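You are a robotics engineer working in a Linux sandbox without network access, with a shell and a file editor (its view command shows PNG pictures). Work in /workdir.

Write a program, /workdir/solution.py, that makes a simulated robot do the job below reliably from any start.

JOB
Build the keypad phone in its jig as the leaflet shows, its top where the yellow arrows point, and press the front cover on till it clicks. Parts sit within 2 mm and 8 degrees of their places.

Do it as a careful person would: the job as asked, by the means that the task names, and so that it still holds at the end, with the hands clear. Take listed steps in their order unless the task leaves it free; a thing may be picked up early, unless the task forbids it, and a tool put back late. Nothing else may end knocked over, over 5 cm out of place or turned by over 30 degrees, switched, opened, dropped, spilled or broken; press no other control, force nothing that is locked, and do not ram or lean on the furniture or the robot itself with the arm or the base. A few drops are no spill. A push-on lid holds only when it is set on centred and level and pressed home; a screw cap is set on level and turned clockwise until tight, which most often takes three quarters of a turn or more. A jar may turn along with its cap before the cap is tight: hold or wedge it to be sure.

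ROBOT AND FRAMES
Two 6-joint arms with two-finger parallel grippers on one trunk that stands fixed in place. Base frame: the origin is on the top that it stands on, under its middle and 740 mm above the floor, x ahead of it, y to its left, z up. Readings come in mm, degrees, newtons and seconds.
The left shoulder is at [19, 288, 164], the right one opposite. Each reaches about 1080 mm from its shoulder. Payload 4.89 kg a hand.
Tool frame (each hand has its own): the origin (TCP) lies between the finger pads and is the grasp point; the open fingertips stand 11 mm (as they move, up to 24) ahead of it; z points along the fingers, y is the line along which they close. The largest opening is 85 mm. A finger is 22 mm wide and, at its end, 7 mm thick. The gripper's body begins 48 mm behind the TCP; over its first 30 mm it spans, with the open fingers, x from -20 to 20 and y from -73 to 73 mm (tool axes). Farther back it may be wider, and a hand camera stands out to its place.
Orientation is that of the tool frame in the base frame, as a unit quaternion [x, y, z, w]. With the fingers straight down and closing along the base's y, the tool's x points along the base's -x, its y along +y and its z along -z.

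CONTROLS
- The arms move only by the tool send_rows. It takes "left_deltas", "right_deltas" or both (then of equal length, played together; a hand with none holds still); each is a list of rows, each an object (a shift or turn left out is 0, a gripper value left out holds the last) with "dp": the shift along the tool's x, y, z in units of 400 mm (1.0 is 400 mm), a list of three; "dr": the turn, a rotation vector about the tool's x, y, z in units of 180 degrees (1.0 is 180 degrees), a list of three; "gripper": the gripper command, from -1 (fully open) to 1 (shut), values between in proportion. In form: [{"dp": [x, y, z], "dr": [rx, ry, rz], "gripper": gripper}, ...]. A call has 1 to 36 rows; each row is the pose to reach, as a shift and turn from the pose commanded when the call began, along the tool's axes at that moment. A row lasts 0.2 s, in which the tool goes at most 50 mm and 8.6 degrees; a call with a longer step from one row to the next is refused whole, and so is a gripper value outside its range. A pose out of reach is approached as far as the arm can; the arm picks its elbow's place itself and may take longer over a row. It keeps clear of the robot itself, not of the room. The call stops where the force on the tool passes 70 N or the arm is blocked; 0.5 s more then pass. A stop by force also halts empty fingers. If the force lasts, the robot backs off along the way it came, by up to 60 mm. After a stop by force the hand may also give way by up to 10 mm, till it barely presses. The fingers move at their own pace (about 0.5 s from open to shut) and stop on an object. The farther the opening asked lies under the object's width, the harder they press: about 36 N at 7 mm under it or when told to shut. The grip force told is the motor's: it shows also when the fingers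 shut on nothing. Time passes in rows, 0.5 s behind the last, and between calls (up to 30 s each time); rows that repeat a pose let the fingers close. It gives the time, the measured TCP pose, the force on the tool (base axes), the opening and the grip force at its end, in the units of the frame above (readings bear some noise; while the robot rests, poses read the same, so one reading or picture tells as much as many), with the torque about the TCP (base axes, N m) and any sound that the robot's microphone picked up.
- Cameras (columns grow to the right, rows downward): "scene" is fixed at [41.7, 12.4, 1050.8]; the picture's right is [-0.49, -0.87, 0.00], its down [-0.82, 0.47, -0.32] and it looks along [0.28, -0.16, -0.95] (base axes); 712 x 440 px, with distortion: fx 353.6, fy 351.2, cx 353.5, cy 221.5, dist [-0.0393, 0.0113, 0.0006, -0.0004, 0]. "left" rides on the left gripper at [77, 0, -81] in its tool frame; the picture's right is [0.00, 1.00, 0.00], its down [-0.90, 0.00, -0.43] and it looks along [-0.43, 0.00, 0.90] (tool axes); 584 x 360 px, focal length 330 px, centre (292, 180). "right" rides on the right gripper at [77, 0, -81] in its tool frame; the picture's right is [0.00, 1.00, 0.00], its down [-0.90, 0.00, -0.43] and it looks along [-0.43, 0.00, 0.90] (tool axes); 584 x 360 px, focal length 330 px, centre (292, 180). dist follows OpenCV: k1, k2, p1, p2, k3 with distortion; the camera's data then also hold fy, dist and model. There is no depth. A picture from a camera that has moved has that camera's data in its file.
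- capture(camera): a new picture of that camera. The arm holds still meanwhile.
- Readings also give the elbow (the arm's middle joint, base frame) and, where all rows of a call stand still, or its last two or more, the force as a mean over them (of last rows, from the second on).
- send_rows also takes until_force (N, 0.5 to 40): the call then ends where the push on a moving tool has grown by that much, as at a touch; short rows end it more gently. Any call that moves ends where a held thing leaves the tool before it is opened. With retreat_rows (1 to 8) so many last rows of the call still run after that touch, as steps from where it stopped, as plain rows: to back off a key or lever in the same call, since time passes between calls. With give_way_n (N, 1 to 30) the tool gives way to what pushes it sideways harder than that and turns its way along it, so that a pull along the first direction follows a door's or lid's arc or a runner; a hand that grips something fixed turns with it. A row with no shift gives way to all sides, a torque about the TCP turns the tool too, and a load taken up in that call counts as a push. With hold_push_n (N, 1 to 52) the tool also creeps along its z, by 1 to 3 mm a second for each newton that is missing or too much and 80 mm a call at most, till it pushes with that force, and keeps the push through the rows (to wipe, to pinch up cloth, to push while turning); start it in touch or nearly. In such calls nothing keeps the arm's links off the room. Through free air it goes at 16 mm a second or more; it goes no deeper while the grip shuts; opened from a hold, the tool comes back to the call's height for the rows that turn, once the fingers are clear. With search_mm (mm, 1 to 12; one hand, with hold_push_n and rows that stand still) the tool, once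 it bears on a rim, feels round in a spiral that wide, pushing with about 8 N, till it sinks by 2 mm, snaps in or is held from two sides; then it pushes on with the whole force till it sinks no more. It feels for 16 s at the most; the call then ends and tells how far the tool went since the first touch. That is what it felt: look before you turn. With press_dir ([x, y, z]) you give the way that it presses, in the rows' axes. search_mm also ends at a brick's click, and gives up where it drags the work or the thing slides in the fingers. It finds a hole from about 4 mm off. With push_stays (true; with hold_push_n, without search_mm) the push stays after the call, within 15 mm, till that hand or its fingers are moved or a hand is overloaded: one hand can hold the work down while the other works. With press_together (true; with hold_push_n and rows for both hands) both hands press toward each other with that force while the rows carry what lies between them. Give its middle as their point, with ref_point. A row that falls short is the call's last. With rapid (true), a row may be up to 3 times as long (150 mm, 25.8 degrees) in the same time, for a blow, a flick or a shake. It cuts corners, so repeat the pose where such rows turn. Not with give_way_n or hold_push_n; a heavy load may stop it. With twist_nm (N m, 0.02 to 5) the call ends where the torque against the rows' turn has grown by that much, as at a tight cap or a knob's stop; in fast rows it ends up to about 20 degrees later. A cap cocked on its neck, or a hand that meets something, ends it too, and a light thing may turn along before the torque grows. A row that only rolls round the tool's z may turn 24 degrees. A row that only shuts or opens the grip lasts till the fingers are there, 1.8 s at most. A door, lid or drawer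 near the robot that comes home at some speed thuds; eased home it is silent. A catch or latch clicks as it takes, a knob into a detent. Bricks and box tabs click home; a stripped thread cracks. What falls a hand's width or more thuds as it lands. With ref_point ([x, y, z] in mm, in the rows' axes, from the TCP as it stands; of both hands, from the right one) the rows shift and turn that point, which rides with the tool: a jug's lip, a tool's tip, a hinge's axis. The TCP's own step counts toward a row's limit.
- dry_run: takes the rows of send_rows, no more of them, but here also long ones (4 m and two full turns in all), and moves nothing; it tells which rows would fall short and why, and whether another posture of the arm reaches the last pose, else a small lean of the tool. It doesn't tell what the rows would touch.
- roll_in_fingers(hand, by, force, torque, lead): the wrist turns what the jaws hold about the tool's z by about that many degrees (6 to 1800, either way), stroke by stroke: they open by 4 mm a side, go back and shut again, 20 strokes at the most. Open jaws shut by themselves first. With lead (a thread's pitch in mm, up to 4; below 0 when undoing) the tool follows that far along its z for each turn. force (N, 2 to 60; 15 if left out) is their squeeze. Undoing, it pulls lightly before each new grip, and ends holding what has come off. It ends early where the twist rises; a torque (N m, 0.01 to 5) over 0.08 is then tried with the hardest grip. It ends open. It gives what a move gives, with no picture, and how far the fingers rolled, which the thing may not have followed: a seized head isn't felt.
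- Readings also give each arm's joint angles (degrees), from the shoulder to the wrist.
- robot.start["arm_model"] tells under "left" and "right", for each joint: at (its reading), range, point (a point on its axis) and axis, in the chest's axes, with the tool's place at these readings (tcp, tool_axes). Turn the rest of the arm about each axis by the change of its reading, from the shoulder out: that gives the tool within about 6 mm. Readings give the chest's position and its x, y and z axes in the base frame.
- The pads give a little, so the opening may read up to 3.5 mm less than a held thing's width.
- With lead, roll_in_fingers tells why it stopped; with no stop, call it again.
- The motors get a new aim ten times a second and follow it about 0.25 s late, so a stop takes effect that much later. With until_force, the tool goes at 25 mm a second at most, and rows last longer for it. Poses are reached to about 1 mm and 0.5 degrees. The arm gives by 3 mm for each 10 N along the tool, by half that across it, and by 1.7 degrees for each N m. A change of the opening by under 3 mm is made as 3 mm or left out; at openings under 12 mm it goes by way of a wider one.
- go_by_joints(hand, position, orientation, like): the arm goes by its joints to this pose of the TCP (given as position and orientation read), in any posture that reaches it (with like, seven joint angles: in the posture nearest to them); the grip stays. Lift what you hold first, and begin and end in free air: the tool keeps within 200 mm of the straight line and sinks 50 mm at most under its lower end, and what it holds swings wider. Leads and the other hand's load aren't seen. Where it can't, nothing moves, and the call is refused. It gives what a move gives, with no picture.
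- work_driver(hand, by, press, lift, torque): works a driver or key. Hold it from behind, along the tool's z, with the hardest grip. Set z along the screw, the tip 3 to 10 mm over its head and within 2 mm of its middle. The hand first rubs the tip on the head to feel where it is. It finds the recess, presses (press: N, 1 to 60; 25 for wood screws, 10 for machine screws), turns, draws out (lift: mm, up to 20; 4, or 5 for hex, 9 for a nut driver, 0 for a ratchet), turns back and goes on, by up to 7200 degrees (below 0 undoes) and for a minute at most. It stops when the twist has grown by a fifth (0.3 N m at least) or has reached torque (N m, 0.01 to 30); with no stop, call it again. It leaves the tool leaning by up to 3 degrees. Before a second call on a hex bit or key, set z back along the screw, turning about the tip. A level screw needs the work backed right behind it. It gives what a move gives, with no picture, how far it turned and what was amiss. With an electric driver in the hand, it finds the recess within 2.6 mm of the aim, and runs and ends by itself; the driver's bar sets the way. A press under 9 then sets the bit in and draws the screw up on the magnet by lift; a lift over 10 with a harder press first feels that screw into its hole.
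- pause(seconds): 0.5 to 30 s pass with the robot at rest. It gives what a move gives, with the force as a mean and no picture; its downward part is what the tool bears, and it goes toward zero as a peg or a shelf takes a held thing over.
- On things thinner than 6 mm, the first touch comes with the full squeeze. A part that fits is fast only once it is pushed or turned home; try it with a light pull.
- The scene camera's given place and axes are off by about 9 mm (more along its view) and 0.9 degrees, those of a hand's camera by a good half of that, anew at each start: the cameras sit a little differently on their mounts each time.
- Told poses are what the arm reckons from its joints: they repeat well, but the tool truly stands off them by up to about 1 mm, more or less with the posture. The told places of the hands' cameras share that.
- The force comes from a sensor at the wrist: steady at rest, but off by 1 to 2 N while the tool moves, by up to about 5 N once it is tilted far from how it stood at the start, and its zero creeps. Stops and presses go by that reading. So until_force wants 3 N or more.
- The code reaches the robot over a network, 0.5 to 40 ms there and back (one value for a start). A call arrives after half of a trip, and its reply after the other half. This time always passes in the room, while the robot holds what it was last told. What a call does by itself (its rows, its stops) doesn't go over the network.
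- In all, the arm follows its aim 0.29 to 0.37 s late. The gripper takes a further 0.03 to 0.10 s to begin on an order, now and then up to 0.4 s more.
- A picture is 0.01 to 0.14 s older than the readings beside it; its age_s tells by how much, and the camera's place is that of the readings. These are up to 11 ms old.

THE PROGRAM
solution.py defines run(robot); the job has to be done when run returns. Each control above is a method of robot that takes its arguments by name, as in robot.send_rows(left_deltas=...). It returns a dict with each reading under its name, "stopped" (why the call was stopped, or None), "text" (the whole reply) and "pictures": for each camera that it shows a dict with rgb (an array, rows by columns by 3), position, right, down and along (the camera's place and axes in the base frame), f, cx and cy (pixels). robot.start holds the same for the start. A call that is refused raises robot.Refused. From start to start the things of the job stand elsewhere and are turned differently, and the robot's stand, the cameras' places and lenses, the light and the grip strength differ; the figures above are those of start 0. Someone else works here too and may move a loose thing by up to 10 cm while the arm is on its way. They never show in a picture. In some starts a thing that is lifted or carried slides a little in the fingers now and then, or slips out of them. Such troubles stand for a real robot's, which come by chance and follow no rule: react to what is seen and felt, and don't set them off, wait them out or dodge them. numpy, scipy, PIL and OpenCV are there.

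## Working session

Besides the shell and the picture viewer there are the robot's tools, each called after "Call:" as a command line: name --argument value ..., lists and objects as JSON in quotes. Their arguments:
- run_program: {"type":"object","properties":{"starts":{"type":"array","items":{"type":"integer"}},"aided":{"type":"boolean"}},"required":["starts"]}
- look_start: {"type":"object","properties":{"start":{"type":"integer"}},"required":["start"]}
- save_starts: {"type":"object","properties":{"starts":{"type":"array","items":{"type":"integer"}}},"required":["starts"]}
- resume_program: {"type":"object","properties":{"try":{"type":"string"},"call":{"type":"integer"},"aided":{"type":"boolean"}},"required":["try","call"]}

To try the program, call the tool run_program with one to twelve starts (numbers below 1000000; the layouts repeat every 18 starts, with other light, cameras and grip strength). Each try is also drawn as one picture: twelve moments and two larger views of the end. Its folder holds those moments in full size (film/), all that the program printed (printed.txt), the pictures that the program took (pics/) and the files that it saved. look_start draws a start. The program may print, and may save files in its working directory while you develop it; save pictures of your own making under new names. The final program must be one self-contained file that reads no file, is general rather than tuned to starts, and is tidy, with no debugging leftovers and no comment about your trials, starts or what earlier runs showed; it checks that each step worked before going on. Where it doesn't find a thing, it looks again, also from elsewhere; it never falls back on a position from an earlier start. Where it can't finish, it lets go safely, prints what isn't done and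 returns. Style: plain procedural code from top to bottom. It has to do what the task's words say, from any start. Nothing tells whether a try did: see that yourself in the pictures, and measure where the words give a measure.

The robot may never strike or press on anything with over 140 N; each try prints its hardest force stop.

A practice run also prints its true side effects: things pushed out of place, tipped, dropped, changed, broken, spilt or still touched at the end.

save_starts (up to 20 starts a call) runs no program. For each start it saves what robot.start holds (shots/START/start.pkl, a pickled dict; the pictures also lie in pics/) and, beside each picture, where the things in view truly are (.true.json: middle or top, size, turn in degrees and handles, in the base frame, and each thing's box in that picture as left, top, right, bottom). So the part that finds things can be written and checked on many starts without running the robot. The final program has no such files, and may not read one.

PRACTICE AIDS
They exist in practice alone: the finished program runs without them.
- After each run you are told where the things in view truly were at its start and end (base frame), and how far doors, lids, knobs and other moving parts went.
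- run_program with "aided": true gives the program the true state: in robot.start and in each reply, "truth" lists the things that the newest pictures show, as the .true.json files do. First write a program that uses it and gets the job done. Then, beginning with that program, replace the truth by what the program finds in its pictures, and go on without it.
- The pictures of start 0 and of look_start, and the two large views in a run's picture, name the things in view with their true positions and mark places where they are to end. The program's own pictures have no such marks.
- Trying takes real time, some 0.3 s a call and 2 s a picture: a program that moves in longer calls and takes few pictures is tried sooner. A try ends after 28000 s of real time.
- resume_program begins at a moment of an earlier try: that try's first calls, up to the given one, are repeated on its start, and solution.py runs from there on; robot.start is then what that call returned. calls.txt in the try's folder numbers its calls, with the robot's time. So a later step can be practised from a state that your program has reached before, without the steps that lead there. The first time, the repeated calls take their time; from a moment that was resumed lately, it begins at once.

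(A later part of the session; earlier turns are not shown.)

```bash
cd /workdir && cat src/a_head.py src/b_models.py src/c_see.py
```

```text
"""Builds the keypad phone in its jig and presses the front cover on.

Lengths are in mm, angles in degrees, poses are 4 x 4 matrices. A part's own frame has
its origin in the middle of its foot, x toward the phone's top, y to the left and z up.
"""
from itertools import combinations, product

import cv2
import numpy as np
from scipy.optimize import least_squares
from scipy.spatial.transform import Rotation


# ---------------------------------------------------------------- poses

def frame(x=0.0, y=0.0, z=0.0, yaw=0.0):
    return nudge(np.eye(4), [x, y, z, 0, 0, yaw])


def nudge(pose, step):
    """The pose after a shift and a turn (rotation vector) along its own axes."""
    change = np.eye(4)
    change[:3, :3] = Rotation.from_rotvec(step[3:], degrees=True).as_matrix()
    change[:3, 3] = step[:3]
    return pose @ change


def step_between(a, b):
    """The step that nudges pose a into pose b."""
    change = np.linalg.inv(a) @ b
    return np.r_[change[:3, 3], Rotation.from_matrix(change[:3, :3]).as_rotvec(degrees=True)]


def shifted(pose, x=0.0, y=0.0, z=0.0):
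    """The pose moved along the base's axes."""
    return frame(x, y, z) @ pose


def transform(pose, points):
    return np.asarray(points, float) @ pose[:3, :3].T + pose[:3, 3]


def yaw_of(pose):
    return np.degrees(np.arctan2(pose[1, 0], pose[0, 0]))


def tilt_of(pose):
    return np.degrees(np.arccos(min(abs(pose[2, 2]), 1.0)))


def wrap(angle, period=360.0):
    return (angle + period / 2) % period - period / 2


# ---------------------------------------------------------------- what the things look like

def rect(x, y, length, width, z, colour, corner=0.5):
    """A patch of one colour on a thing; the colour None makes it a window."""
    outline = np.array([[1, 1], [-1, 1], [-1, -1], [1, -1]]) * [length / 2, width / 2] + [x, y]
    return outline, z, colour, corner


def disc(x, y, diameter, z, colour):
    angles = np.radians(np.arange(0, 360, 22.5))
    return np.c_[np.cos(angles), np.sin(angles)] * diameter * 0.51 + [x, y], z, colour, 0.0


def arrow(y, z, colour):
    half = np.array([[19.6, 9.3], [19.6, 3.2], [-45.3, 3.2]])
    return np.vstack([[[48.3, 0]], half, half[::-1] * [1, -1]]) + [0, y], z, colour, 1.2


def log_colour(rgb):
    return np.log(np.asarray(rgb, np.float32) + 15)


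def make_model(patches, outlined=True, glossy=False, solids=(), sure=0.45):
    """Paints the patches over each other and samples their edges and their colours.

    An edge's normal points away from its inner colour. Its contrast is zero where it
    borders on whatever lies behind the thing. On a glossy thing only hues count.
    Solids are boxes, given by two corners, that may hide edges. A sighting counts
    from the quality sure on.
    """
    low, high = patches[0][0].min(0), patches[0][0].max(0)
    origin, scale = low - 3, 10
    colours = list(dict.fromkeys([None] + [patch[2] for patch in patches]))
    painting = np.zeros(((high - low + 6) * scale).astype(int)[::-1], np.uint8)
    heights = np.zeros(painting.shape, np.float32)
    for outline, z, colour, _ in patches:
        corners = [np.round((outline - origin) * scale).astype(np.int32)]
        cv2.fillPoly(painting, corners, colours.index(colour))
        cv2.fillPoly(heights, corners, z)

    edges = []
    for outline, z, colour, corner in patches if outlined else patches[1:]:
        for a, b in zip(outline, np.roll(outline, -1, 0)):
            along = (b - a) / np.linalg.norm(b - a)
            length = np.linalg.norm(b - a) - 2 * corner
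            count = max(1, round(1.3 * np.sqrt(length)))
            for t in corner + (np.arange(count) + 0.5) / count * length:
                point, normal = a + t * along, np.array([along[1], -along[0]])
                cells = np.round((point + np.outer([-0.4, 0.4], normal) - origin) * scale).astype(int)
                inner, outer = painting[cells[:, 1], cells[:, 0]].tolist()
                if colours[inner] != colour:
                    continue
                if not inner:
                    inner, outer, normal = outer, inner, -normal
                contrast = log_colour(colours[outer or inner]) - log_colour(colours[inner])
                contrast -= glossy * contrast.mean()
                if colour and not outer:
                    point = point - BEVEL * normal
                if not outer or np.linalg.norm(contrast) > 0.2:
                    edges.append([*point, z, *normal, 0, *contrast, inner * 16 + outer if outer else 0])
    edges = np.array(edges)
    kinds, counts = np.unique(edges[:, 9], return_inverse=True, return_counts=True)[1:]

    spots = []
    for index, colour in enumerate(colours):
        depth = cv2.distanceTransform(((painting == index) & (heights > 0)).astype(np.uint8), cv2.DIST_L2, 5)
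        if depth.any():
            rows, columns = np.nonzero(depth >= min(0.7 * depth.max(), (1.2 if colour else 4) * scale))
            chosen = np.linspace(0, len(rows) - 1, 24 if index < 2 else 9).astype(int)
            rows, columns = rows[chosen], columns[chosen]
            places = np.c_[np.c_[columns, rows] / scale + origin, heights[rows, columns]]
            spots.append({"colour": log_colour(colour or colours[1]), "window": not colour, "places": places})

    face = cv2.erode((painting > 0).astype(np.uint8), np.ones((19, 19), np.uint8))
    pitch = 4 if face.shape[1] < 300 else 8
    rows, columns = np.array(np.nonzero(face[::pitch, ::pitch])) * pitch
    return {"points": edges[:, :3], "normals": edges[:, 3:6], "contrast": edges[:, 6:9].astype(np.float32),
            "kinds": kinds, "weights": 1 / (counts[kinds] * len(counts)), "spots": spots,
            "face": np.c_[np.c_[columns, rows] / scale + origin, heights[rows, columns]],
            "outline": patches[0][0], "size": high - low, "level": float(np.median(edges[:, 2])),
            "glossy": glossy, "solids": list(solids), "sure": sure}


BLACK, WHITE, GOLD, TEAL = (32, 33, 35), (224, 228, 234), (228, 192, 105), (56, 142, 152)
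GREEN, ORANGE, PALE, GREY = (55, 133, 76), (205, 104, 34), (190, 192, 197), (120, 122, 126)
YELLOW, BRASS = (215, 170, 25), (165, 138, 75)
BLOCK_TOP, BEVEL = 22.0, 0.2

JIG = make_model([rect(0, 0, 180, 113, 8.0, (80, 80, 83)), arrow(44, 8.2, YELLOW), arrow(-44, 8.2, YELLOW)]
                 + [disc(x, y, 7.3, 8.4, PALE) for x in (-82, 82) for y in (-49, 49)],
                 outlined=False, solids=[np.array([[-68, -31, 0], [68, 31, BLOCK_TOP + 2]])])
MODELS = {
    "rear shell": make_model([
        rect(0, 0, 126, 54, 3.5, TEAL, 9), rect(-14, 0, 30, 20.5, 1.6, PALE), disc(28, 10, 11.2, 1.6, BLACK),
        rect(30, -13, 5.6, 5.6, 1.6, BLACK), rect(53, 8, 5.6, 7.4, 1.6, PALE), rect(51, -9, 8.2, 4.6, 1.6, GREEN),
        rect(-54, 10, 5.6, 6.8, 1.6, PALE), rect(-52, -12, 4.4, 9.3, 1.6, ORANGE)]),
    "battery": make_model([
        rect(0, 0, 50, 34, 5, PALE, 2), rect(22.85, 0, 4.3, 34, 5, BLACK),
        rect(22.8, -6.7, 2.7, 2.2, 5, GOLD), rect(22.8, -10.7, 2.7, 2.2, 5, GOLD)]),
    "loudspeaker": make_model([disc(0, 0, 18, 5, BLACK), disc(0, 0, 10.3, 5, GREY), disc(0, 0, 4.75, 5, BLACK)]),
    "camera": make_model([rect(0, 0, 10, 10, 5, BLACK, 1), disc(0, 0, 7.8, 5, (181, 156, 99)), disc(0, 0, 5.25, 5, (49, 54, 74))]),
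    "torch": make_model([
        rect(0, 0, 9, 12, 5, WHITE, 1), rect(-2.3, 2, 2.5, 1.8, 5, GOLD), rect(-2.3, -2, 2.5, 1.8, 5, GOLD),
        rect(3.8, 0, 1.4, 5.6, 5, (219, 198, 83))]),
    "headphone socket": make_model([rect(0, 0, 14, 8, 5, GREEN, 1), rect(-4.2, 2, 2.7, 2, 5, GOLD), rect(-4.2, -2, 2.7, 2, 5, GOLD)]),
    "charging socket": make_model([
        rect(0, 0, 9, 11, 5, (135, 137, 140), 1), rect(2.8, 2.05, 2.7, 2, 5, BRASS), rect(2.8, -2.05, 2.7, 2, 5, BRASS)], glossy=True),
    "motor": make_model([rect(0, 0, 7, 15, 5, ORANGE, 1), rect(0, 0, 3.8, 6, 5, GREY)]),
    "main board": make_model([rect(0, 0, 120, 49, 1.2, (50, 100, 75), 7)] + [
        disc(x, y, 5, 1.2, (248, 225, 140)) for x in (-10.5, -26.5, -34.5, -42.5, -50.5) for y in (-11.7, 0, 11.7)]),
    "display": make_model([
        rect(0, 0, 46, 38, 3.6, WHITE), rect(3, 0, 37.6, 35.5, 3.6, (35, 42, 65), 1.5),
        rect(-19.6, 0, 4.4, 19.7, 3.6, (200, 120, 60))], outlined=False),
    "earpiece": make_model([rect(0, 0, 7, 14, 3.6, PALE, 2), rect(0, 0, 3.4, 9.7, 3.6, BLACK, 1)], sure=0.59),
    "call key strip": make_model([
        rect(0, 0, 9, 34.4, 6.3, (70, 72, 76)), rect(0, 11.7, 9, 11, 6.3, (50, 160, 75)), rect(0, -11.7, 9, 11, 6.3, (205, 50, 45))]),
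    "keypad": make_model(
        [rect(0, 0, 30.6, 34.4, 6.3, (45, 45, 48), 1), rect(-10.9, 11.7, 2.5, 2.5, 6.3, PALE)]
        + [rect(x, y, 4.6, 3.4, 6.3, PALE, 1) for x in (-12, -4, 4, 12) for y in (-11.7, 0, 11.7) if (x, y) != (-12, 11.7)]),
    "front cover": make_model([
        rect(0, 0, 126, 54, 10.3, TEAL, 9), rect(54, 0, 1.6, 11.7, 10.3, (32, 68, 73)), rect(26.1, 0, 35.6, 33.6, 10.3, None, 1),
        rect(-10.6, 0, 12, 36.8, 10.3, None, 1), rect(-38.5, 0, 34, 37, 10.3, None, 1)]),
}


def part(rests_on, seat, height, grip_yaw, depth, grip_at=(0, 0), feel_at=(0, 0), alike=360, proud=0.0):
    """Where a part goes and how it is held: the jaws close along its y (grip_yaw 0) or its x (90), depth
    below its top; grip_at and feel_at keep the fingers off the shell's pins. It looks the same turned by
    alike, and stands proud by so much till it is pressed home."""
    return {"rests_on": rests_on, "seat": frame(*seat), "height": height, "grip_yaw": grip_yaw,
            "depth": depth, "grip_at": grip_at, "feel_at": feel_at, "alike": alike, "proud": proud}


# In the leaflet's order.
PARTS = {
    "rear shell": part("jig", (0, 0, BLOCK_TOP), 4.8, 0, 5.5),
    "battery": part("rear shell", (-14, 0, 1.6), 5, 90, 3.7),
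    "loudspeaker": part("rear shell", (28, 10, 1.6), 5, 0, 3.7, alike=1),
    "camera": part("rear shell", (30, -13, 1.6), 5, 90, 3.7, alike=90),
    "torch": part("rear shell", (53, 8, 1.6), 5, 90, 3.7, (0, -3), (0, -5.5)),
    "headphone socket": part("rear shell", (51, -9, 1.6), 5, 90, 3.7, (0, -2), (0, 6.5)),
    "charging socket": part("rear shell", (-54, 10, 1.6), 5, 90, 3.7),
    "motor": part("rear shell", (-52, -12, 1.6), 5, 90, 3.7, alike=180),
    "main board": part("rear shell", (0, 0, 7.3), 2.6, 0, 4.6),
    "display": part("main board", (23, 0, 1.2), 3.4, 0, 3.2),
    "earpiece": part("main board", (54, 0, 1.2), 3.3, 0, 3.1, (4.5, 0), alike=180),
    "call key strip": part("main board", (-10.5, 0, 1.2), 6.3, 0, 3.5, (-2, 0)),
    "keypad": part("main board", (-38.5, 0, 1.2), 6.3, 0, 3.5, (-5, 0)),
    "front cover": part("rear shell", (0, 0, 3.5), 10.3, 0, 6.0, proud=1.5),
}
ORDER = list(PARTS)
KEY_PLATES = {"call key strip": (13, 38), "keypad": (35, 38)}  # The keys stand on these thin, pale plates.
SHELL_INSIDE = [rect(0, 0, 121, 49, 3.4, None)] + [
    disc(x, side * y, 5, 9.5, None) for x, y in ((-30.5, 22), (53, 19)) for side in (-1, 1)]  # Its ribs' level, and its pins.


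def is_large(name):
    return MODELS[name]["size"].max() > 100


def is_round(name):
    return PARTS[name]["alike"] == 1


def extents(name):
    return np.r_[KEY_PLATES.get(name, MODELS[name]["size"]), PARTS[name]["height"]]


def add_posture(name, up):
    """Adds the toppled part, with this axis of its own upright, as a box whose longer side lies along y."""
    posture, height = f"{name} on its {('front', 'side', 'back')[up]}", extents(name)[up]
    MODELS[posture] = {"size": np.sort(np.delete(extents(name), up))}
    PARTS[posture] = {**PARTS[name], "height": height, "grip_yaw": 0 if up == 2 else 90, "depth": min(height - 1, 7),
                      "grip_at": (0, 0), "feel_at": (0, 0), "alike": 1 if up == 2 and is_round(name) else 180}
    return posture


POSTURES = {name: [add_posture(name, up) for up in range(3)] for name in ORDER if not is_large(name)}


# ---------------------------------------------------------------- seeing

# A hand's pose is its tool frame turned upright: z back along the fingers, x away from the camera.
UPRIGHT_TOOL = np.diag([-1.0, 1.0, -1.0, 1.0])
TOLD_MOUNT = UPRIGHT_TOOL @ nudge(frame(76.9, 0.1, -81.4, 90), [0, 0, 0, -25.45, 0, 0])
FLAT, LEVEL, FREE = [9, 9, 0, 0, 0, 9], [9, 9, 9, 0, 0, 9], [9, 9, 9, 3, 3, 9]
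mounts = {}


def tip_length(opening):
    """How far the fingertips stand ahead of the TCP; they swing on an arc."""
    return np.sqrt(57.0 ** 2 - (opening / 2 - 5.5) ** 2) - 32.6


def make_view(hand, picture, position, opening):
    """A picture with the hand's pose and a mask of the pixels that the fingers leave free.
    The fingers are grey, which gives the white balance."""
    pose = frame(*position)
    axes = np.array([picture["right"], picture["down"], picture["along"]]).T
    pose[:3, :3] = Rotation.from_matrix(axes @ TOLD_MOUNT[:3, :3].T).as_matrix()
    view = {"hand": hand, "pose": pose, "f": picture["f"], "centre": np.array([picture["cx"], picture["cy"]]) - 0.5}
    fingers = np.zeros(picture["rgb"].shape[:2], np.uint8)
    tip, gap = tip_length(opening), opening / 2
    section = [(gap, -tip), (gap + 7, -tip), (gap + 15, 20 - tip), (gap + 15, 50 - tip), (gap, 50 - tip)]
    for side in (-1, 1):
        pixels = project(view, transform(pose, [(x, side * y, z) for x in (-11, 11) for y, z in section]))
        cv2.fillConvexPoly(fingers, cv2.convexHull(np.round(pixels).astype(np.int32)), 1)
    view["free"] = cv2.erode(1 - fingers, np.ones((5, 5), np.uint8), borderValue=0)
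    logs = log_colour(cv2.blur(picture["rgb"], (5, 5)))
    hues = logs - logs.mean(2, keepdims=True)
    cast = np.median(hues[cv2.erode(fingers, np.ones((25, 25), np.uint8), borderValue=0) > 0], axis=0)
    cast = np.median(hues[np.linalg.norm(hues - cast, axis=2) < 0.1], axis=0)
    view["rgb"] = (picture["rgb"].astype(np.float32) + 15) * np.exp(-cast) - 14
    return view


def camera_of(view):
    return view["pose"] @ mounts.get(view["hand"], TOLD_MOUNT)


def project(view, points):
    camera = camera_of(view)
    local = (points - camera[:3, 3]) @ camera[:3, :3]
    return local[..., :2] / np.maximum(local[..., 2:], 1.0) * view["f"] + view["centre"]


def sample(image, pixels, mode=cv2.INTER_LINEAR):
    return cv2.remap(image, np.asarray(pixels, np.float32), None, mode)


def footprint(view, z):
    """Where the picture's corners lie on the level z."""
    camera = camera_of(view)
    corners = np.array([[1, 1], [1, -1], [-1, -1], [-1, 1]]) * view["centre"] / view["f"]
    rays = np.c_[corners, np.ones(4)] @ camera[:3, :3].T
    return (camera[:3, 3] + rays * (z - camera[2, 3]) / np.minimum(rays[:, 2:], -0.4))[:, :2]


def likeness(logs, spot, gain=-0.1, leeway=0.6):
    """How well log colours match a model's spot: strict about hue, lenient about saturation and brightness."""
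    difference = logs - spot["colour"]
    brightness = difference @ np.full(3, 1 / 3, np.float32)
    tint = spot["colour"] - spot["colour"].mean()
    saturation = np.linalg.norm(tint) + 1e-6
    paler = (difference @ (tint / saturation)) ** 2
    hue = np.einsum("...k,...k", difference, difference) - 3 * brightness ** 2 - paler
    match = np.exp(-0.5 * (hue / (0.1 + 0.06 * saturation) ** 2 + paler / (0.1 + 0.4 * saturation) ** 2
                           + ((brightness - gain) / leeway) ** 2))
    return 1 - match if spot["window"] else match


def search(view, model, foot, centre=None, radius=0.0, yaws=None, count=1):
    """The best level poses of a model in a view, found on a plan of the view at the model's height."""
    z, extent = foot + model["level"], np.linalg.norm(model["size"]) / 2
    cell = float(np.clip(extent / 35, 0.6, 1.5))
    corners = footprint(view, z)
    low, high = corners.min(0), corners.max(0)
    if centre is not None:
        low, high = np.maximum(low, centre[:2] - radius), np.minimum(high, centre[:2] + radius)
    if (high - low).min() < 2 * cell:
        return []
    if yaws is None:
        yaws = np.linspace(0, 360, max(24, round(2.2 * extent / cell)), endpoint=False)
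    pad = int(extent / cell) + 2
    nx, ny = ((high - low) / cell).astype(int)
    xs, ys = (low[i] + cell * np.arange(-pad, n + pad) for i, n in enumerate((nx, ny)))
    pixels = project(view, np.dstack([*np.meshgrid(xs, ys), np.full((len(ys), len(xs)), z)]))
    blur = 0.35 * cell * view["f"] / (camera_of(view)[2, 3] - z)
    logs = log_colour(sample(cv2.GaussianBlur(view["rgb"], (0, 0), blur), pixels))
    box = np.ones((3, 3), np.uint8)
    hidden = cv2.erode(sample(view["free"], pixels, cv2.INTER_NEAREST), box) == 0
    gx, gy = (cv2.Sobel(logs, cv2.CV_32F, d, 1 - d, scale=0.25) for d in (1, 0))
    xx, xy, yy = (np.einsum("ijk,ijk->ij", a, b) for a, b in ((gx, gx), (gx, gy), (gy, gy)))

    answers = {}
    for kind in range(model["kinds"].max() + 1):
        contrast = model["contrast"][model["kinds"] == kind][0]
        size = np.linalg.norm(contrast)
        power = np.maximum(xx + yy, max(0.3 * size, 0.12) ** 2)
        if size:
            ax, ay = (g @ (contrast / size) / np.sqrt(power) for g in (gx, gy))
        for way in range(16):
            c, s = float(np.cos(way * np.pi / 8)), float(np.sin(way * np.pi / 8))
            answer = np.maximum(c * ax + s * ay, 0) if size else (c * c * xx + 2 * c * s * xy + s * s * yy) / power
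            answers[kind, way] = cv2.dilate(np.where(hidden, np.float32(0.3), answer * answer), box)
    colours = [np.where(hidden, 0.3, likeness(logs, spot)).astype(np.float32) for spot in model["spots"]]

    best, best_yaw = np.zeros((ny, nx), np.float32), np.zeros((ny, nx), np.float32)
    for yaw in yaws:
        turn = frame(yaw=yaw)
        ways = np.round((np.degrees(np.arctan2(*model["normals"][:, 1::-1].T)) + yaw) / 22.5).astype(int) % 16
        terms = [(answers[kind, way], 0.5 * weight) for kind, way, weight in zip(model["kinds"], ways, model["weights"])]
        for image, spot in zip(colours, model["spots"]):
            terms += [(image, 0.5 / len(colours) / len(spot["places"]))] * len(spot["places"])
        places = np.vstack([model["points"]] + [spot["places"] for spot in model["spots"]])
        score = np.zeros((ny, nx), np.float32)
        for (image, weight), (i, j) in zip(terms, np.round(transform(turn, places)[:, :2] / cell).astype(int) + pad):
            cv2.scaleAdd(image[j:j + ny, i:i + nx], weight, score, dst=score)
        best_yaw[score > best] = yaw
        best = np.maximum(best, score)

    poses = []
    for _ in range(count):
        j, i = np.unravel_index(best.argmax(), best.shape)
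        if best[j, i] > 0.4:
            poses.append(frame(low[0] + i * cell, low[1] + j * cell, foot, best_yaw[j, i]))
        cv2.circle(best, (int(i), int(j)), int(model["size"].min() / cell), 0, -1)
    return poses


def in_sight(view, model, pose, points):
    """Which of the model's points are in the picture and hidden by neither the fingers nor its solids."""
    seen = sample(view["free"], project(view, transform(pose, points))[None], cv2.INTER_NEAREST)[0] > 0
    eye = transform(np.linalg.inv(pose), camera_of(view)[:3, 3])
    for corners in model["solids"]:
        crossings = (corners[:, None] - points) / (eye - points + 1e-9)
        seen &= np.maximum(crossings.min(0).max(1), 0) >= crossings.max(0).min(1)
    return seen


def find_edges(view, model, pose, reach):
    """Looks for each of the model's edges within reach (pixels) across its expected place."""
    points, normals = transform(pose, model["points"]), model["normals"] @ pose[:3, :3].T
    size = np.linalg.norm(model["contrast"], axis=1)
    to_eye = camera_of(view)[:3, 3] - points
    wall = (normals * to_eye).sum(1) / to_eye[:, 2]
    seen = in_sight(view, model, pose, model["points"]) & ((wall < 0.06) | (size > 0))
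    pixels = project(view, points)
    along = project(view, points + 0.2 * np.cross(pose[:3, 2], normals)) - pixels
    along /= np.linalg.norm(along, axis=1, keepdims=True) + 1e-9
    across = along[:, ::-1] * [-1, 1]
    offsets = np.arange(-reach - 1.5, reach + 1.6, 0.5)
    lines = pixels[:, None] + across[:, None] * offsets[:, None]
    profile = sum(sample(view["rgb"], lines + k * along[:, None], cv2.INTER_CUBIC) for k in (-0.7, 0, 0.7)).clip(0) / 3
    if model["glossy"]:
        profile[size > 0] *= 128 / (profile[size > 0].mean(2, keepdims=True) + 1)
    rise = profile[:, 4:] - profile[:, :-4]
    jump = log_colour(profile[:, 4:]) - log_colour(profile[:, :-4])
    strength = np.linalg.norm(jump, axis=2)
    expected = model["contrast"] / np.maximum(size, 1e-6)[:, None]
    agreement = np.where(size[:, None] > 0, (jump * expected[:, None]).sum(2) / (strength + 1e-6), 1.0)
    slope = np.linalg.norm(rise, axis=2) * (agreement > 0.5)
    offsets = offsets[2:-2]
    left, middle, right = slope[:, :-2], slope[:, 1:-1], slope[:, 2:]
    peaks = (middle >= left) & (middle > right) & (strength[:, 1:-1] > np.maximum(0.15 * size, 0.07)[:, None])
    merit = peaks * np.sqrt(middle) * np.exp(-(offsets[1:-1] / (reach + 0.5)) ** 2)
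    rows, best = np.arange(len(points)), merit.argmax(1)
    left, middle, right = left[rows, best], middle[rows, best], right[rows, best]
    offset = offsets[best + 1] + 0.25 * (left - right) / np.minimum(left - 2 * middle + right, -1e-6)
    found = seen & (merit[rows, best] > 0)
    return {"seen": seen, "found": found, "offset": offset, "points": model["points"][found],
            "pixels": (pixels + across * offset[:, None])[found], "across": across[found]}


def edge_misfit(views, edges, pose):
    return np.concatenate([((project(view, transform(pose, e["points"])) - e["pixels"]) * e["across"]).sum(1)
                           for view, e in zip(views, edges)])


def refine(views, model, pose, freedom=FLAT, reaches=(4, 2.5, 1.5)):
    """Fits the pose to the edges in the views; freedom is the leeway along and about its axes."""
    freedom = np.array(freedom, float)
    for reach in reaches:
        edges = [find_edges(view, model, pose, reach) for view in views]
        solution = least_squares(lambda x: np.r_[edge_misfit(views, edges, nudge(pose, x * freedom)), x],
                                 np.zeros(6), loss="cauchy", f_scale=reach / 3, max_nfev=12, xtol=1e-3, ftol=1e-3)
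        pose = nudge(pose, solution.x * freedom)
    return pose


def quality(view, model, pose):
    """From 0 to 1: how well the view bears out the model's edges and colours at this pose."""
    edges = find_edges(view, model, pose, 1.5)
    weights = model["weights"] * edges["seen"]
    hits = edges["found"] * np.exp(-(edges["offset"] / 1.3) ** 4)
    seen = []
    for spot in model["spots"]:
        places = spot["places"][in_sight(view, model, pose, spot["places"])]
        if len(places):
            seen.append((spot, log_colour(sample(view["rgb"], project(view, transform(pose, places))[None]))))
    gains = [np.median(logs - spot["colour"]) for spot, logs in seen if not spot["window"]]
    if not gains or len(seen) < min(2, len(model["spots"])):
        return 0.0
    gain = np.clip(np.mean(gains), -0.5, 0.3)
    matches = [likeness(logs, spot, gain, 0.4).mean() for spot, logs in seen]
    return float(weights @ hits / max(weights.sum(), 0.4) * np.sqrt(np.mean(matches) * min(matches) ** 0.5))


def sightings(view, model, foot, centre=None, radius=0.0, yaws=None, count=2):
    """The places in a view that look like the model, as (quality, pose), the best first."""
    hits, size = [], model["size"].max()
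    freedom, reaches = (FREE, (7, 5, 3, 1.5)) if size > 100 else (LEVEL if size > 30 else FLAT, (4, 2.5, 1.5))
    for pose in search(view, model, foot, centre, radius, yaws, count):
        turns = (0, 180) if yaws is None else (0,)
        poses = [refine([view], model, pose @ frame(yaw=turn), freedom, reaches) for turn in turns]
        hits.append(max(((quality(view, model, pose), pose) for pose in poses), key=lambda hit: hit[0]))
    return sorted(hits, key=lambda hit: -hit[0])


def colour_match(logs, name):
    """How well each pixel matches any of the part's colours, lit or in shade."""
    spots = MODELS[name]["spots"] + [{"colour": log_colour(PALE), "window": False}] * (name in KEY_PLATES)
    return np.max([likeness(logs, spot, -0.2, 0.7) for spot in spots], axis=0).astype(np.float32)


def block_edges(name):
    """Points on the edges of the part taken as a plain block about its middle, and the normals of the two faces at each."""
    if is_round(name):
        radials = [frame(yaw=angle)[:3, 0] for angle in range(0, 360, 15)]
        rows = [(radial + cap, radial, cap) for radial in radials for cap in np.array([[0, 0, 1], [0, 0, -1]])]
    else:
        rows = [(a * first + b * second + t * np.cross(first, second), a * first, b * second)
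                for first, second in combinations(np.eye(3), 2)
                for a, b, t in product((-1, 1), (-1, 1), (-0.7, -0.25, 0.25, 0.7))]
    points, firsts, seconds = np.array(rows).transpose(1, 0, 2)
    return points * (extents(name) / 2 - BEVEL), firsts, seconds


def rate_blocks(view, name, centres, axes, reach):
    """For many poses of the part as a block: how well the view shows its edges, within reach, and its colours."""
    def look(image, places):
        return sample(image, project(view, centres[:, None] + places @ axes.transpose(0, 2, 1)))

    points, firsts, seconds = block_edges(name)
    to_eye = np.einsum("nji,nj->ni", axes, camera_of(view)[:3, 3] - centres)
    first, second = to_eye @ firsts.T, to_eye @ seconds.T
    across = (firsts * second[..., None] - seconds * first[..., None]) * reach / (np.hypot(first, second)[..., None] + 1e-6)
    jump = ((look(view["logs"], points + across) - look(view["logs"], points - across)) ** 2).sum(2)
    edges = np.where(look(view["free"], points), jump / (jump + 0.15 ** 2), 0.3)
    body = look(view["match"], np.vstack([points[::4] * 0.8, points[1::4] * 0.4])).mean(1)
    return np.average(edges, axis=1, weights=np.maximum(first, second) > 0) * body ** 0.25


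def fit_block(views, name, middle):
    """The part as a block that lies any way up near this middle, as (quality, pose about the block's middle).
    Many level poses are tried, and the best of them are varied ever more finely."""
    random, spread = np.random.default_rng(0), 2 + 0.1 * extents(name).max()
    for view in views:
        view["logs"] = log_colour(cv2.GaussianBlur(view["rgb"], (0, 0), 0.7))
        view["match"] = colour_match(view["logs"], name)

    def rate(centres, turns, reach):
        axes = turns.as_matrix()
        tilt = np.degrees(np.arccos(np.abs(axes[:, 2]).max(1).clip(0, 1)))
        doubt = 0.08 * tilt / (tilt + 10) + (np.linalg.norm(centres - middle, axis=1) / (5 * spread)) ** 4
        return np.mean([rate_blocks(view, name, centres, axes, reach) for view in views], axis=0) / (1 + doubt)

    centres = random.normal(middle, spread, (9600, 3))
    yaws = Rotation.from_rotvec(np.outer(random.uniform(0, 2 * np.pi, 9600), [0, 0, 1]))
    turns = yaws * Rotation.create_group("O")[np.arange(9600) % 24]
    marks = rate(centres, turns, 1.3)
    for count, step, reach in np.repeat([[200, 2, 1.2], [80, 1.2, 0.9], [30, 0.7, 0.6], [12, 0.4, 0.45]], 4, axis=0):
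        parents = np.repeat(np.argsort(-marks)[:int(count)], 16)
        changes = random.normal(0, step, (len(parents), 6)) * (np.arange(len(parents)) % 16 / 15)[:, None]
        centres = centres[parents] + changes[:, :3]
        turns = turns[parents] * Rotation.from_rotvec(changes[:, 3:] * 2 / extents(name)[:2].mean())
        marks = rate(centres, turns, reach).reshape(-1, 16)
        marks = (marks * (marks == marks.max(1, keepdims=True))).ravel()
    best = int(marks.argmax())
    return marks[best], nudge(frame(*centres[best]), [0, 0, 0, *turns[best].as_rotvec(degrees=True)])


def change_between(before, after, name):
    """For each pixel of a view: how surely it has taken on the part's colours since a view from the same pose."""
    corners = np.c_[footprint(after, 10), np.full(4, 10)]
    mapping = cv2.getPerspectiveTransform(*[project(view, corners).astype(np.float32) for view in (before, after)])
    old, new = (log_colour(cv2.GaussianBlur(view["rgb"], (0, 0), 1)) for view in (before, after))
    old = cv2.warpPerspective(old, mapping, new.shape[1::-1], borderMode=cv2.BORDER_REPLICATE)
    old += np.median(new - old, axis=(0, 1))
    box = np.ones((3, 3), np.uint8)
    change = np.linalg.norm(new - new.clip(cv2.erode(old, box), cv2.dilate(old, box)), axis=2)
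    return (change / 0.1 - 0.4).clip(0, 1) * (0.2 + 0.8 * colour_match(new, name)) * after["free"]
```

```bash
cd /workdir && cat src/d_move.py src/e_setup.py src/f_find.py
```

```text
# ---------------------------------------------------------------- moving

SIDE = {"left": 1, "right": -1}
readings, sounds = {}, []


class Trouble(Exception):
    """A step of the job could not be done."""


def hand_pose(hand):
    pose = frame(*readings[hand + "_position"])
    pose[:3, :3] = Rotation.from_quat(readings[hand + "_orientation"]).as_matrix()
    return pose @ UPRIGHT_TOOL


def holds(hand, width=4.0):
    return readings[hand + "_opening"] > width - 2.5 and readings[hand + "_grasp_force"] > 5


def arm_base(hand):
    return np.array(readings["arm_model"][hand]["point"][0][:2]) + np.array(readings["chest position"][:2])


def wrist_angle(hand, pose):
    """The arm's heading at this pose, and the hand's yaw measured from it."""
    out = pose[:2, 3] - arm_base(hand)
    heading = np.degrees(np.arctan2(out[1], out[0]) + SIDE[hand] * np.arcsin(133 / max(np.linalg.norm(out), 150)))
    return heading, wrap(yaw_of(pose) - heading)


def line(hand, start, goal, pace=45.0):
    """Poses one row apart from start to goal, turning the way round that the wrist allows."""
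    turn = sum(wrist_angle(hand, goal)) - sum(wrist_angle(hand, start))
    rest = step_between(frame(yaw=turn) @ start, goal) * [0, 0, 0, 1, 1, 1]
    shift = goal[:3, 3] - start[:3, 3]
    count = int(max(np.linalg.norm(shift) / pace, (abs(turn) + np.linalg.norm(rest)) / 8)) + 1
    poses = []
    for t in np.arange(1, count + 1) / count:
        poses.append(nudge(frame(yaw=turn * t) @ start, rest * t))
        poses[-1][:3, 3] = start[:3, 3] + shift * t
    return poses


def rows_for(hand, poses, opening=None):
    start = hand_pose(hand)
    steps = np.array([step_between(start, pose) for pose in poses]) * [-1, 1, -1, -1, 1, -1]
    for before, step in zip(steps, steps[1:]):
        if np.linalg.norm(step[3:] - before[3:]) > 180:
            step[3:] *= 1 - 360 / np.linalg.norm(step[3:])
    grip = {} if opening is None else {"gripper": float(np.clip(1 - opening / 42.5, -1, 1))}
    return [{"dp": (step[:3] / 400).tolist(), "dr": (step[3:] / 180).tolist(), **grip} for step in steps]


def send(robot, hand, poses, opening, **options):
    reply = robot.send_rows(**{hand + "_deltas": rows_for(hand, poses, opening)}, **options)
    sounds.append(str(reply.get("heard")))
    readings.update(reply)


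def move(robot, hand, *goals, pace=45.0, opening=None, hold=0, **options):
    """Moves through the goals in straight lines. Returns False if the move was stopped."""
    poses = [hand_pose(hand)]
    for goal in goals:
        poses += line(hand, poses[-1], goal, pace)
    poses, empty = poses[1:] + [poses[-1]] * hold, not holds(hand)
    while poses:
        turns = np.cumsum(np.abs(wrap(np.diff([yaw_of(pose) for pose in [hand_pose(hand)] + poses]))))
        count = min(int((turns < 170).sum()), 36)
        send(robot, hand, poses[:count], opening, **options)
        # Empty fingers that draw away from what they have touched are stopped as if they had lost it.
        if empty and "left the tool" in str(readings["stopped"]):
            done = np.argmin([np.linalg.norm(step_between(hand_pose(hand), pose)) for pose in poses[:count]])
            poses = line(hand, hand_pose(hand), poses[done], pace) + poses[done + 1:]
            empty = False
            continue
        poses = poses[count:]
        if readings["stopped"] or (poses and np.linalg.norm(poses[0][:3, 3] - hand_pose(hand)[:3, 3]) > 49):
            return False
    return True


def forearm_height(hand, pose):
    """The height of the forearm's end, which sinks as the hand leans toward the arm's base."""
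    inward = -pose[:2, 2] @ frame(yaw=wrist_angle(hand, pose)[0])[:2, 0]
    return pose[2, 3] + 242 * pose[2, 2] - 100 * inward / np.hypot(inward, pose[2, 2])


def reachable(robot, hand, *goals):
    """Whether the arm can go through the goals without meeting its limits, the robot itself or the jig."""
    if any(forearm_height(hand, goal) < 120 for goal in goals):
        return False
    poses = [hand_pose(hand)]
    for goal in goals:
        poses += line(hand, poses[-1], goal)[::-6][::-1]
    return not any("short" in key for key in robot.dry_run(**{hand + "_deltas": rows_for(hand, poses[1:])}))


def raised(hand, swing=0.0):
    """The arm's pose high over its base, swung toward the other arm by so many degrees."""
    return frame(*arm_base(hand), 680, -SIDE[hand] * swing) @ frame(305, -SIDE[hand] * 133)


def at_height(pose, z):
    return shifted(pose, z=z - pose[2, 3])


def take_view(robot, hand):
    picture = robot.capture(camera=hand)["pictures"][hand]
    return make_view(hand, picture, readings[hand + "_position"], readings[hand + "_opening"])


# ---------------------------------------------------------------- getting ready

jig_poses = {}
working = {"hand": None, "kit_yaw": 0.0, "missed": []}


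def use_hand(robot, hand):
    """Brings this hand over the work and swings the other arm out of its way, high over the table."""
    other = "left" if hand == "right" else "right"
    if working["hand"] == hand:
        return
    arc = np.arange(0, 76, 15)
    if working["hand"] is None:
        done = all(move(robot, arm, at_height(hand_pose(arm), 430), raised(arm)) for arm in SIDE)
    else:
        done = (move(robot, other, at_height(hand_pose(other), 130), over_middle(other), raised(other))
                and move(robot, hand, *[raised(hand, swing) for swing in arc[::-1]]))
    if not (done and move(robot, other, *[raised(other, swing) for swing in arc])
            and move(robot, hand, over_middle(hand), opening=85)):
        raise Trouble("the arms could not change places")
    working["hand"] = hand


def over_middle(hand):
    return frame(300, SIDE[hand] * 60, 330)


def near_leaflet(pose, opening):
    """Whether the hand or wrist at this pose reaches into the space behind the jig, where the leaflet leans."""
    tip, body = (opening / 2 + 7, -tip_length(opening)), (50 + 0.27 * opening, 48)
    outline = (11, *tip), (-11, *tip), (20, *body), (-20, *body), (-100, 25, 70), (60, 60, 330), (-60, 60, 330)
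    corners = transform(pose, [(x, side * y, z) for side in (-1, 1) for x, y, z in outline])
    return any(x - 0.45 * z > 110 and abs(y) < 380 for jig in jig_poses.values() for x, y, z in corners - jig[:3, 3])


def go_over(robot, hand, goal, opening, margin=8):
    """Brings the hand over the goal, if the goal is in reach with this margin to spare. Where space is tight, it
    turns nearer the table's middle. It doesn't work far out on its own side, where its elbow would swing back."""
    if abs(wrist_angle(hand, goal)[1]) > 172 or SIDE[hand] * (goal - jig_poses.get(hand, goal))[1, 3] > 200:
        return False
    around = [shifted(goal, x, y, z) for z in (0, 20) for x in (-margin, margin) for y in (-margin, margin)]
    for detour in (False, True):
        way = [at_height(pose, max(pose[2, 3], 68)) for pose in (hand_pose(hand), goal)]
        if detour:
            way[1:1] = [shifted(pose, 40, -100 * np.sign(goal[1, 3])) for pose in way]
        if reachable(robot, hand, *way, goal, *around):
            if move(robot, hand, *way, opening=opening, hold=2):
                return True
            move(robot, hand, way[0])
    return False


def look_from(robot, hand, pose):
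    """A view from this pose, or None if the arm can't get there."""
    return take_view(robot, hand) if not near_leaflet(pose, 85) and go_over(robot, hand, pose, 85) else None


def find_jig(robot, hand):
    """The jig's rough pose, as this hand's camera sees it from high up."""
    for x, y in ((200, -60), (320, -60), (330, 40), (250, -220)):
        view = look_from(robot, hand, frame(x, y, 240))
        for score, pose in sightings(view, JIG, 0) if view else []:
            if score > 0.45:
                return frame(*pose[:3, 3], yaw_of(pose))
    raise Trouble("the jig was not found")


def calibrate(robot, hand):
    """Finds how the camera sits on the hand, and the jig's pose, from views of the jig and a touch on its block."""
    jig, views, edges = find_jig(robot, hand), [], []
    yaws = yaw_of(jig) + np.arange(-4.5, 5, 1.5)
    for turn in (0, 90, 180):
        for ahead, aside, z in ((20, -25, 140), (35, 20, 75), (-35, -15, 75)):
            view = look_from(robot, hand, at_height(jig @ frame(yaw=-SIDE[hand] * turn) @ frame(ahead, aside), z))
            hits = sightings(view, JIG, jig[2, 3], jig[:3, 3], 45, yaws, 1) if view else []
            if hits:
                views.append(view)
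                edges.append(find_edges(view, JIG, hits[0][1], 1.5))
    if len(views) < 5:
        raise Trouble("the jig could not be seen from enough sides")

    def apply(x):
        mounts[hand] = shifted(nudge(TOLD_MOUNT, [0, 0, 0, *x[2:5]]), x[0], x[1])
        return nudge(jig, x[5:] * [1, 1, 1, 0.1, 0.1, 1])

    x = np.zeros(11)
    for reach in (2.5, 1.5, 1.5):
        x = least_squares(lambda x: np.r_[edge_misfit(views, edges, apply(x)), 0.03 * x], x, loss="soft_l1", f_scale=0.3).x
        edges = [find_edges(view, JIG, apply(x), reach) for view in views]
    jig = apply(x)
    if np.median([quality(view, JIG, jig) for view in views]) < 0.4:
        raise Trouble("the views of the jig do not agree")

    opening = 30
    expected = frame(*jig[:2, 3], jig[2, 3] + BLOCK_TOP + tip_length(opening), yaw_of(jig))
    move(robot, hand, at_height(expected, 80), shifted(expected, z=30), opening=opening, hold=1)
    if move(robot, hand, shifted(expected, z=-30), pace=1.0, until_force=4):
        raise Trouble("the jig's block was not felt")
    error = hand_pose(hand)[2, 3] - expected[2, 3]
    mounts[hand] = shifted(mounts[hand], z=error)
    jig_poses[hand] = frame(*jig[:2, 3], jig[2, 3] + error, yaw_of(jig))
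    move(robot, hand, at_height(expected, 80))


def survey(robot, hand, side):
    """Overlapping views of the table on one side (1: left, -1: right) of the jig."""
    jig = jig_poses[hand]
    spots = ((25, 130), (-105, 130), (-95, 230), (30, 230), (30, 330), (-70, 320))
    views = [look_from(robot, hand, frame(jig[0, 3] + x, jig[1, 3] + side * y, 105, side * 90)) for x, y in spots]
    return [view for view in views if view]


def overview(robot, hand):
    """Views of the jig and of this hand's way to it; None where the arm can't get."""
    jig, side = jig_poses[hand], -SIDE[hand]
    return [look_from(robot, hand, frame(jig[0, 3] - 40, jig[1, 3] + side * y, 150, side * 90)) for y in (-50, 30, 110, 190)]


# ---------------------------------------------------------------- finding parts

surveys = {"left": [], "right": []}
overviews = {"left": [], "right": []}  # Each hand's first and latest.
placed = {"jig": np.eye(4)}
PEDESTAL = 13.0


def seat_of(hand, name):
    return jig_poses[hand] @ placed[PARTS[name]["rests_on"]] @ PARTS[name]["seat"]


def turned_like(name, pose, yaw):
    """Of the poses that look the same as this one, the one nearest to the yaw."""
    return pose @ frame(yaw=yaw + wrap(yaw_of(pose) - yaw, PARTS[name]["alike"]) - yaw_of(pose))


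def middle_of(name, pose):
    return transform(pose, [0, 0, PARTS[name]["height"] / 2])


def is_over_phone(hand, pose, margin=0):
    return (np.abs(step_between(jig_poses[hand], pose)[:2]) - margin < (68, 31)).all()


def uncovered_parts():
    """The small parts that are fitted and still in sight."""
    support = "main board" if "main board" in placed else "rear shell"
    return [name for name in ORDER if name in placed and PARTS[name]["rests_on"] == support and not is_large(name)]


def is_taken(hand, name, pose):
    """Whether a part can't lie at this pose: on the leaflet, under the table, in the jig's block or in a fitted part."""
    x, y, z = transform(np.linalg.inv(jig_poses[hand]), pose[:3, 3])
    in_block = is_over_phone(hand, pose) and z < BLOCK_TOP - 1.5
    in_part = any(np.linalg.norm(placed[other][:3, 3] - (x, y, z)) < 4 for other in uncovered_parts() if other != name)
    return x > 120 or not -3 < z < 45 or in_block or in_part


def best_fit(views, name, starts):
    """The pose that suits the views best, as (quality, pose). It is level unless a tilted one is clearly better."""
    model = MODELS[name]

    def fit(start, freedom, handicap):
        pose = refine(views, model, start, freedom, (6, 4, 2.5, 1.5))
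        return np.mean([quality(view, model, pose) for view in views]) - handicap, pose

    levels = [frame(*start[:3, 3], yaw_of(start)) for start in starts]
    fits = [fit(start, LEVEL, 0) for start in levels]
    if is_large(name) or max(score for score, _ in fits) < 0.6:
        tilt = 4 if is_large(name) else 12
        leans = (0, 0), (tilt, 0), (-tilt, 0), (0, tilt), (0, -tilt)
        fits += [fit(nudge(start, [0, 0, 0, *lean, 0]), FREE, 0.06) for start in starts for lean in leans]
    return max(fits, key=lambda hit: hit[0])


def best_sighting(view, name, guess):
    """The part's likeliest (quality, pose) near the guess. A large part may lean on something, so it is also
    sought on slopes that rise from the table, either way round."""
    model, searches, best = MODELS[name], [(frame(*guess[:3, 3]), None)], (0, guess)
    if is_large(name):
        pose = refine([view], model, guess, FREE, (7, 5, 3, 1.5))
        best = quality(view, model, pose), pose
        for heading, slope, turn in product((90, 270, 0, 180, 45, 135, 225, 315), (12, 24), (0, 180)):
            ground = nudge(frame(*guess[:2, 3], 4 + slope, yaw_of(guess) + heading), [0, 0, 0, slope, 0, 0])
            searches.append((ground, turn - heading + np.arange(-30, 31, 3)))
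    for ground, yaws in searches:
        if best[0] < 0.7:
            over_ground = {**view, "pose": np.linalg.inv(ground) @ view["pose"]}
            for score, pose in sightings(over_ground, model, 0, np.zeros(3), 25, yaws):
                best = max(best, (score, ground @ pose), key=lambda hit: hit[0])
    return best


def examine(robot, hand, name, guess):
    """The part's pose from two close views around the guess, or None if it isn't there."""
    model, part = MODELS[name], PARTS[name]
    views, poses, misses = [], [], 0
    stands = [(turn, back, aside) for turn in (0, 180, 90, 270) for back in (0, 50) for aside in (35, -35)]
    while stands and len(views) < 2 and misses < 2:
        turn, back, aside = stands.pop(0)
        middle = frame(*guess[:2, 3], max(guess[2, 3] + part["height"] + 45, 68), yaw_of(guess) + part["grip_yaw"] + turn)
        stand = middle @ frame(-back, aside)
        if views and np.linalg.norm((stand @ mounts[hand] - camera_of(views[0]))[:2, 3]) < 45:
            continue
        view = look_from(robot, hand, stand)
        if view is None:
            continue
        score, pose = best_sighting(view, name, guess)
        if score > 0.25:
            views.append(view)
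            poses.append(pose)
        else:
            misses += 1
            stands.sort(key=lambda other: other[0] == turn)
    if len(views) < 2:
        return None

    # The two sight lines to the part meet at its true height.
    centre = np.average(model["points"], axis=0, weights=model["weights"])
    eyes = [camera_of(view)[:3, 3] for view in views]
    rays = [transform(pose, centre) - eye for pose, eye in zip(poses, eyes)]
    depths = np.linalg.lstsq(np.c_[rays[0], -rays[1]], eyes[1] - eyes[0], rcond=None)[0]
    yaws = [yaw_of(turned_like(name, pose, yaw_of(guess))) for pose in poses]
    yaws = yaws[:1] if abs(wrap(yaws[1] - yaws[0])) < 5 else yaws
    starts = [frame(*eyes[0] + depths[0] * rays[0], yaw) @ frame(*-centre) for yaw in yaws]
    score, pose = best_fit(views, name, starts + [pose for pose in poses if tilt_of(pose) > 6])
    if score < model["sure"] or is_taken(hand, name, pose):
        return None
    return turned_like(name, pose, yaw_of(guess))


def guesses(name, views, feet):
    """Places in the views where the part may lie at one of these heights, as (hand, pose), the best first."""
    hits = []
    for view, foot in product(views, feet):
        for score, pose in sightings(view, MODELS[name], foot):
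            if pose[0, 3] < jig_poses[view["hand"]][0, 3] + 120 and score > 0.3:
                hits.append((score, view["hand"], frame(*pose[:3, 3], yaw_of(pose))))
                if score > 0.8:
                    yield hits[-1][1:]
    for hit in sorted(hits, key=lambda hit: -hit[0]):
        yield hit[1:]


def follow_up(robot, name, views, feet):
    """Examines the likeliest places in the views. Returns the part's name and pose as the working hand sees it, or None."""
    tried = []
    for hand, guess in guesses(name, views, feet):
        if len(tried) < 3 and all(np.linalg.norm(guess[:2, 3] - place) > 15 for place in tried):
            tried.append(guess[:2, 3])
            use_hand(robot, hand)
            pose = examine(robot, hand, name, turned_like(name, guess, working["kit_yaw"]))
            if pose is not None:
                return name, pose
    return None


def look_around(robot, name, place):
    """Searches near a place, at any height."""
    hand = working["hand"]
    stands = [frame(*place[:2], 95, yaw) @ frame(0, aside) for yaw, aside in ((0, 30), (0, -30), (-SIDE[hand] * 90, 0))]
    views = [look_from(robot, hand, stand) for stand in stands]
    return follow_up(robot, name, [view for view in views if view], (3, PEDESTAL, 25))


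def examine_toppled(robot, hand, name, middle):
    """The part as it lies any way up near this middle, from close views all round: (quality, posture, pose)."""
    views = []
    for back, yaw in product((0, 40), (-90, 0, 90, 180, -45, 45, 135, -135)):
        view = len(views) < 4 and look_from(robot, hand, frame(*middle[:2], max(middle[2] + 50, 68), yaw) @ frame(20 - back, 30))
        views += [view] if view else []
    if len(views) < 2:
        return 0.0, None, None
    score, pose = max((fit_block(views, name, middle + (0, 0, z)) for z in (0, -14, 14)), key=lambda fit: fit[0])
    axes = pose[:3, :3].T
    up = 2 if abs(axes[2, 2]) > 0.7 else np.abs(axes[:, 2]).argmax()
    across = max(np.delete(range(3), up), key=lambda axis: extents(name)[axis])
    z = axes[up] * np.sign(axes[up, 2])
    if is_round(name) and up != 2:
        axes[across] = np.cross([0, 0, 1], axes[2]) / np.linalg.norm(axes[2, :2])
        z = np.cross(axes[2], axes[across])
    pose[:3, :3] = np.c_[np.cross(axes[across], z), axes[across], z]
    return score, POSTURES[name][up], pose @ frame(z=-extents(name)[up] / 2)


def changes_since(robot, name, old_views):
    """The views of a new overview, each with a map of where the part's colours have appeared since the old one."""
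    blur = 0.4 * extents(name)[:2].min()
    return [(after, cv2.GaussianBlur(change_between(before, after, name), (0, 0), blur))
            for before, after in zip(old_views, overview(robot, working["hand"])) if before and after]


def novelty(changes, points):
    """For a table of points, from 0 to 1: how surely the part has appeared there."""
    votes, voters = np.zeros(points.shape[:2]), 0.5
    for view, change in changes:
        votes += sample(change, project(view, points))
        voters += sample(view["free"], project(view, points), cv2.INTER_NEAREST)
    return votes / voters


def changed_places(hand, name, changes, last_pose):
    """Up to four places where the part may have come to lie, the likeliest first."""
    ys, zs = np.arange(-130, 400, 1.5) * -SIDE[hand], np.arange(3, 38, 3.0)
    grid = np.array([list(product([x], ys, zs)) for x in np.arange(-220, 110, 1.5)]) + jig_poses[hand][:3, 3]
    votes, places = novelty(changes, grid), []
    if last_pose is None:
        votes *= (np.abs(grid - jig_poses[hand][:3, 3]) > (85, 45, 99)).any(-1)
    else:
        votes /= 1 + (np.linalg.norm(grid - last_pose[:3, 3], axis=-1) / 170) ** 2
    while len(places) < 4 and votes.max() > 0.04:
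        places.append(grid.reshape(-1, 3)[votes.argmax()])
        votes[np.linalg.norm((grid - places[-1])[..., :2], axis=-1) < 8 + 0.6 * extents(name).max()] = 0
    return places


def look_where_changed(robot, name, last_pose, least):
    """Searches the places that have changed since the hand's latest overview or, without a last pose, since its
    first one: for the part upright, or else toppled with at least this quality."""
    hand, found = working["hand"], None
    changes = changes_since(robot, name, overviews[hand][0 if last_pose is None else -1])
    places = changed_places(hand, name, changes, last_pose)
    for place in places:
        pose = examine(robot, hand, name, frame(*place - (0, 0, PARTS[name]["height"] / 2), working["kit_yaw"]))
        if pose is not None:
            return name, pose
    for place in places if name in POSTURES else []:
        score, posture, pose = examine_toppled(robot, hand, name, place)
        if score > least:
            score *= min(1, 0.4 + 1.5 * novelty(changes, middle_of(posture, pose)[None, None]).item())
        if score > least:
            least, found = score + 0.03, (posture, pose)
    return found


def find(robot, name, last_pose=None):
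    """The part's shape (its name or a posture) and pose as the working hand sees it. It is sought near its last pose,
    in the old surveys, in new ones, where things have changed and around the jig; then all over again, content
    with a less clear sight of it."""
    hands, foot = sorted(SIDE, key=lambda hand: hand != working["hand"]), 5 if name == "front cover" else PEDESTAL
    for least, since_start in ((0.49, False), (0.42, False), (0.49, True), (0.35, False)):
        found = last_pose is not None and look_around(robot, name, last_pose[:3, 3])
        if last_pose is None:
            found = follow_up(robot, name, surveys[hands[0]] + surveys[hands[1]], [foot])
        for hand in hands:
            if not found:
                use_hand(robot, hand)
                surveys[hand] = survey(robot, hand, -SIDE[hand])
                found = follow_up(robot, name, surveys[hand], (3, PEDESTAL))
            if not found and overviews[hand] and (since_start or last_pose is not None and hand == hands[0]):
                found = look_where_changed(robot, name, None if since_start else last_pose, least)
        for ahead in (0, -110, 70):
            found = found or look_around(robot, name, jig_poses[working["hand"]][:3, 3] + (ahead, 0, 0))
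        if found:
            return found
        MODELS[name]["sure"] *= 0.9
        use_hand(robot, hands[0])
    raise Trouble(f"the {name} was not found")
```

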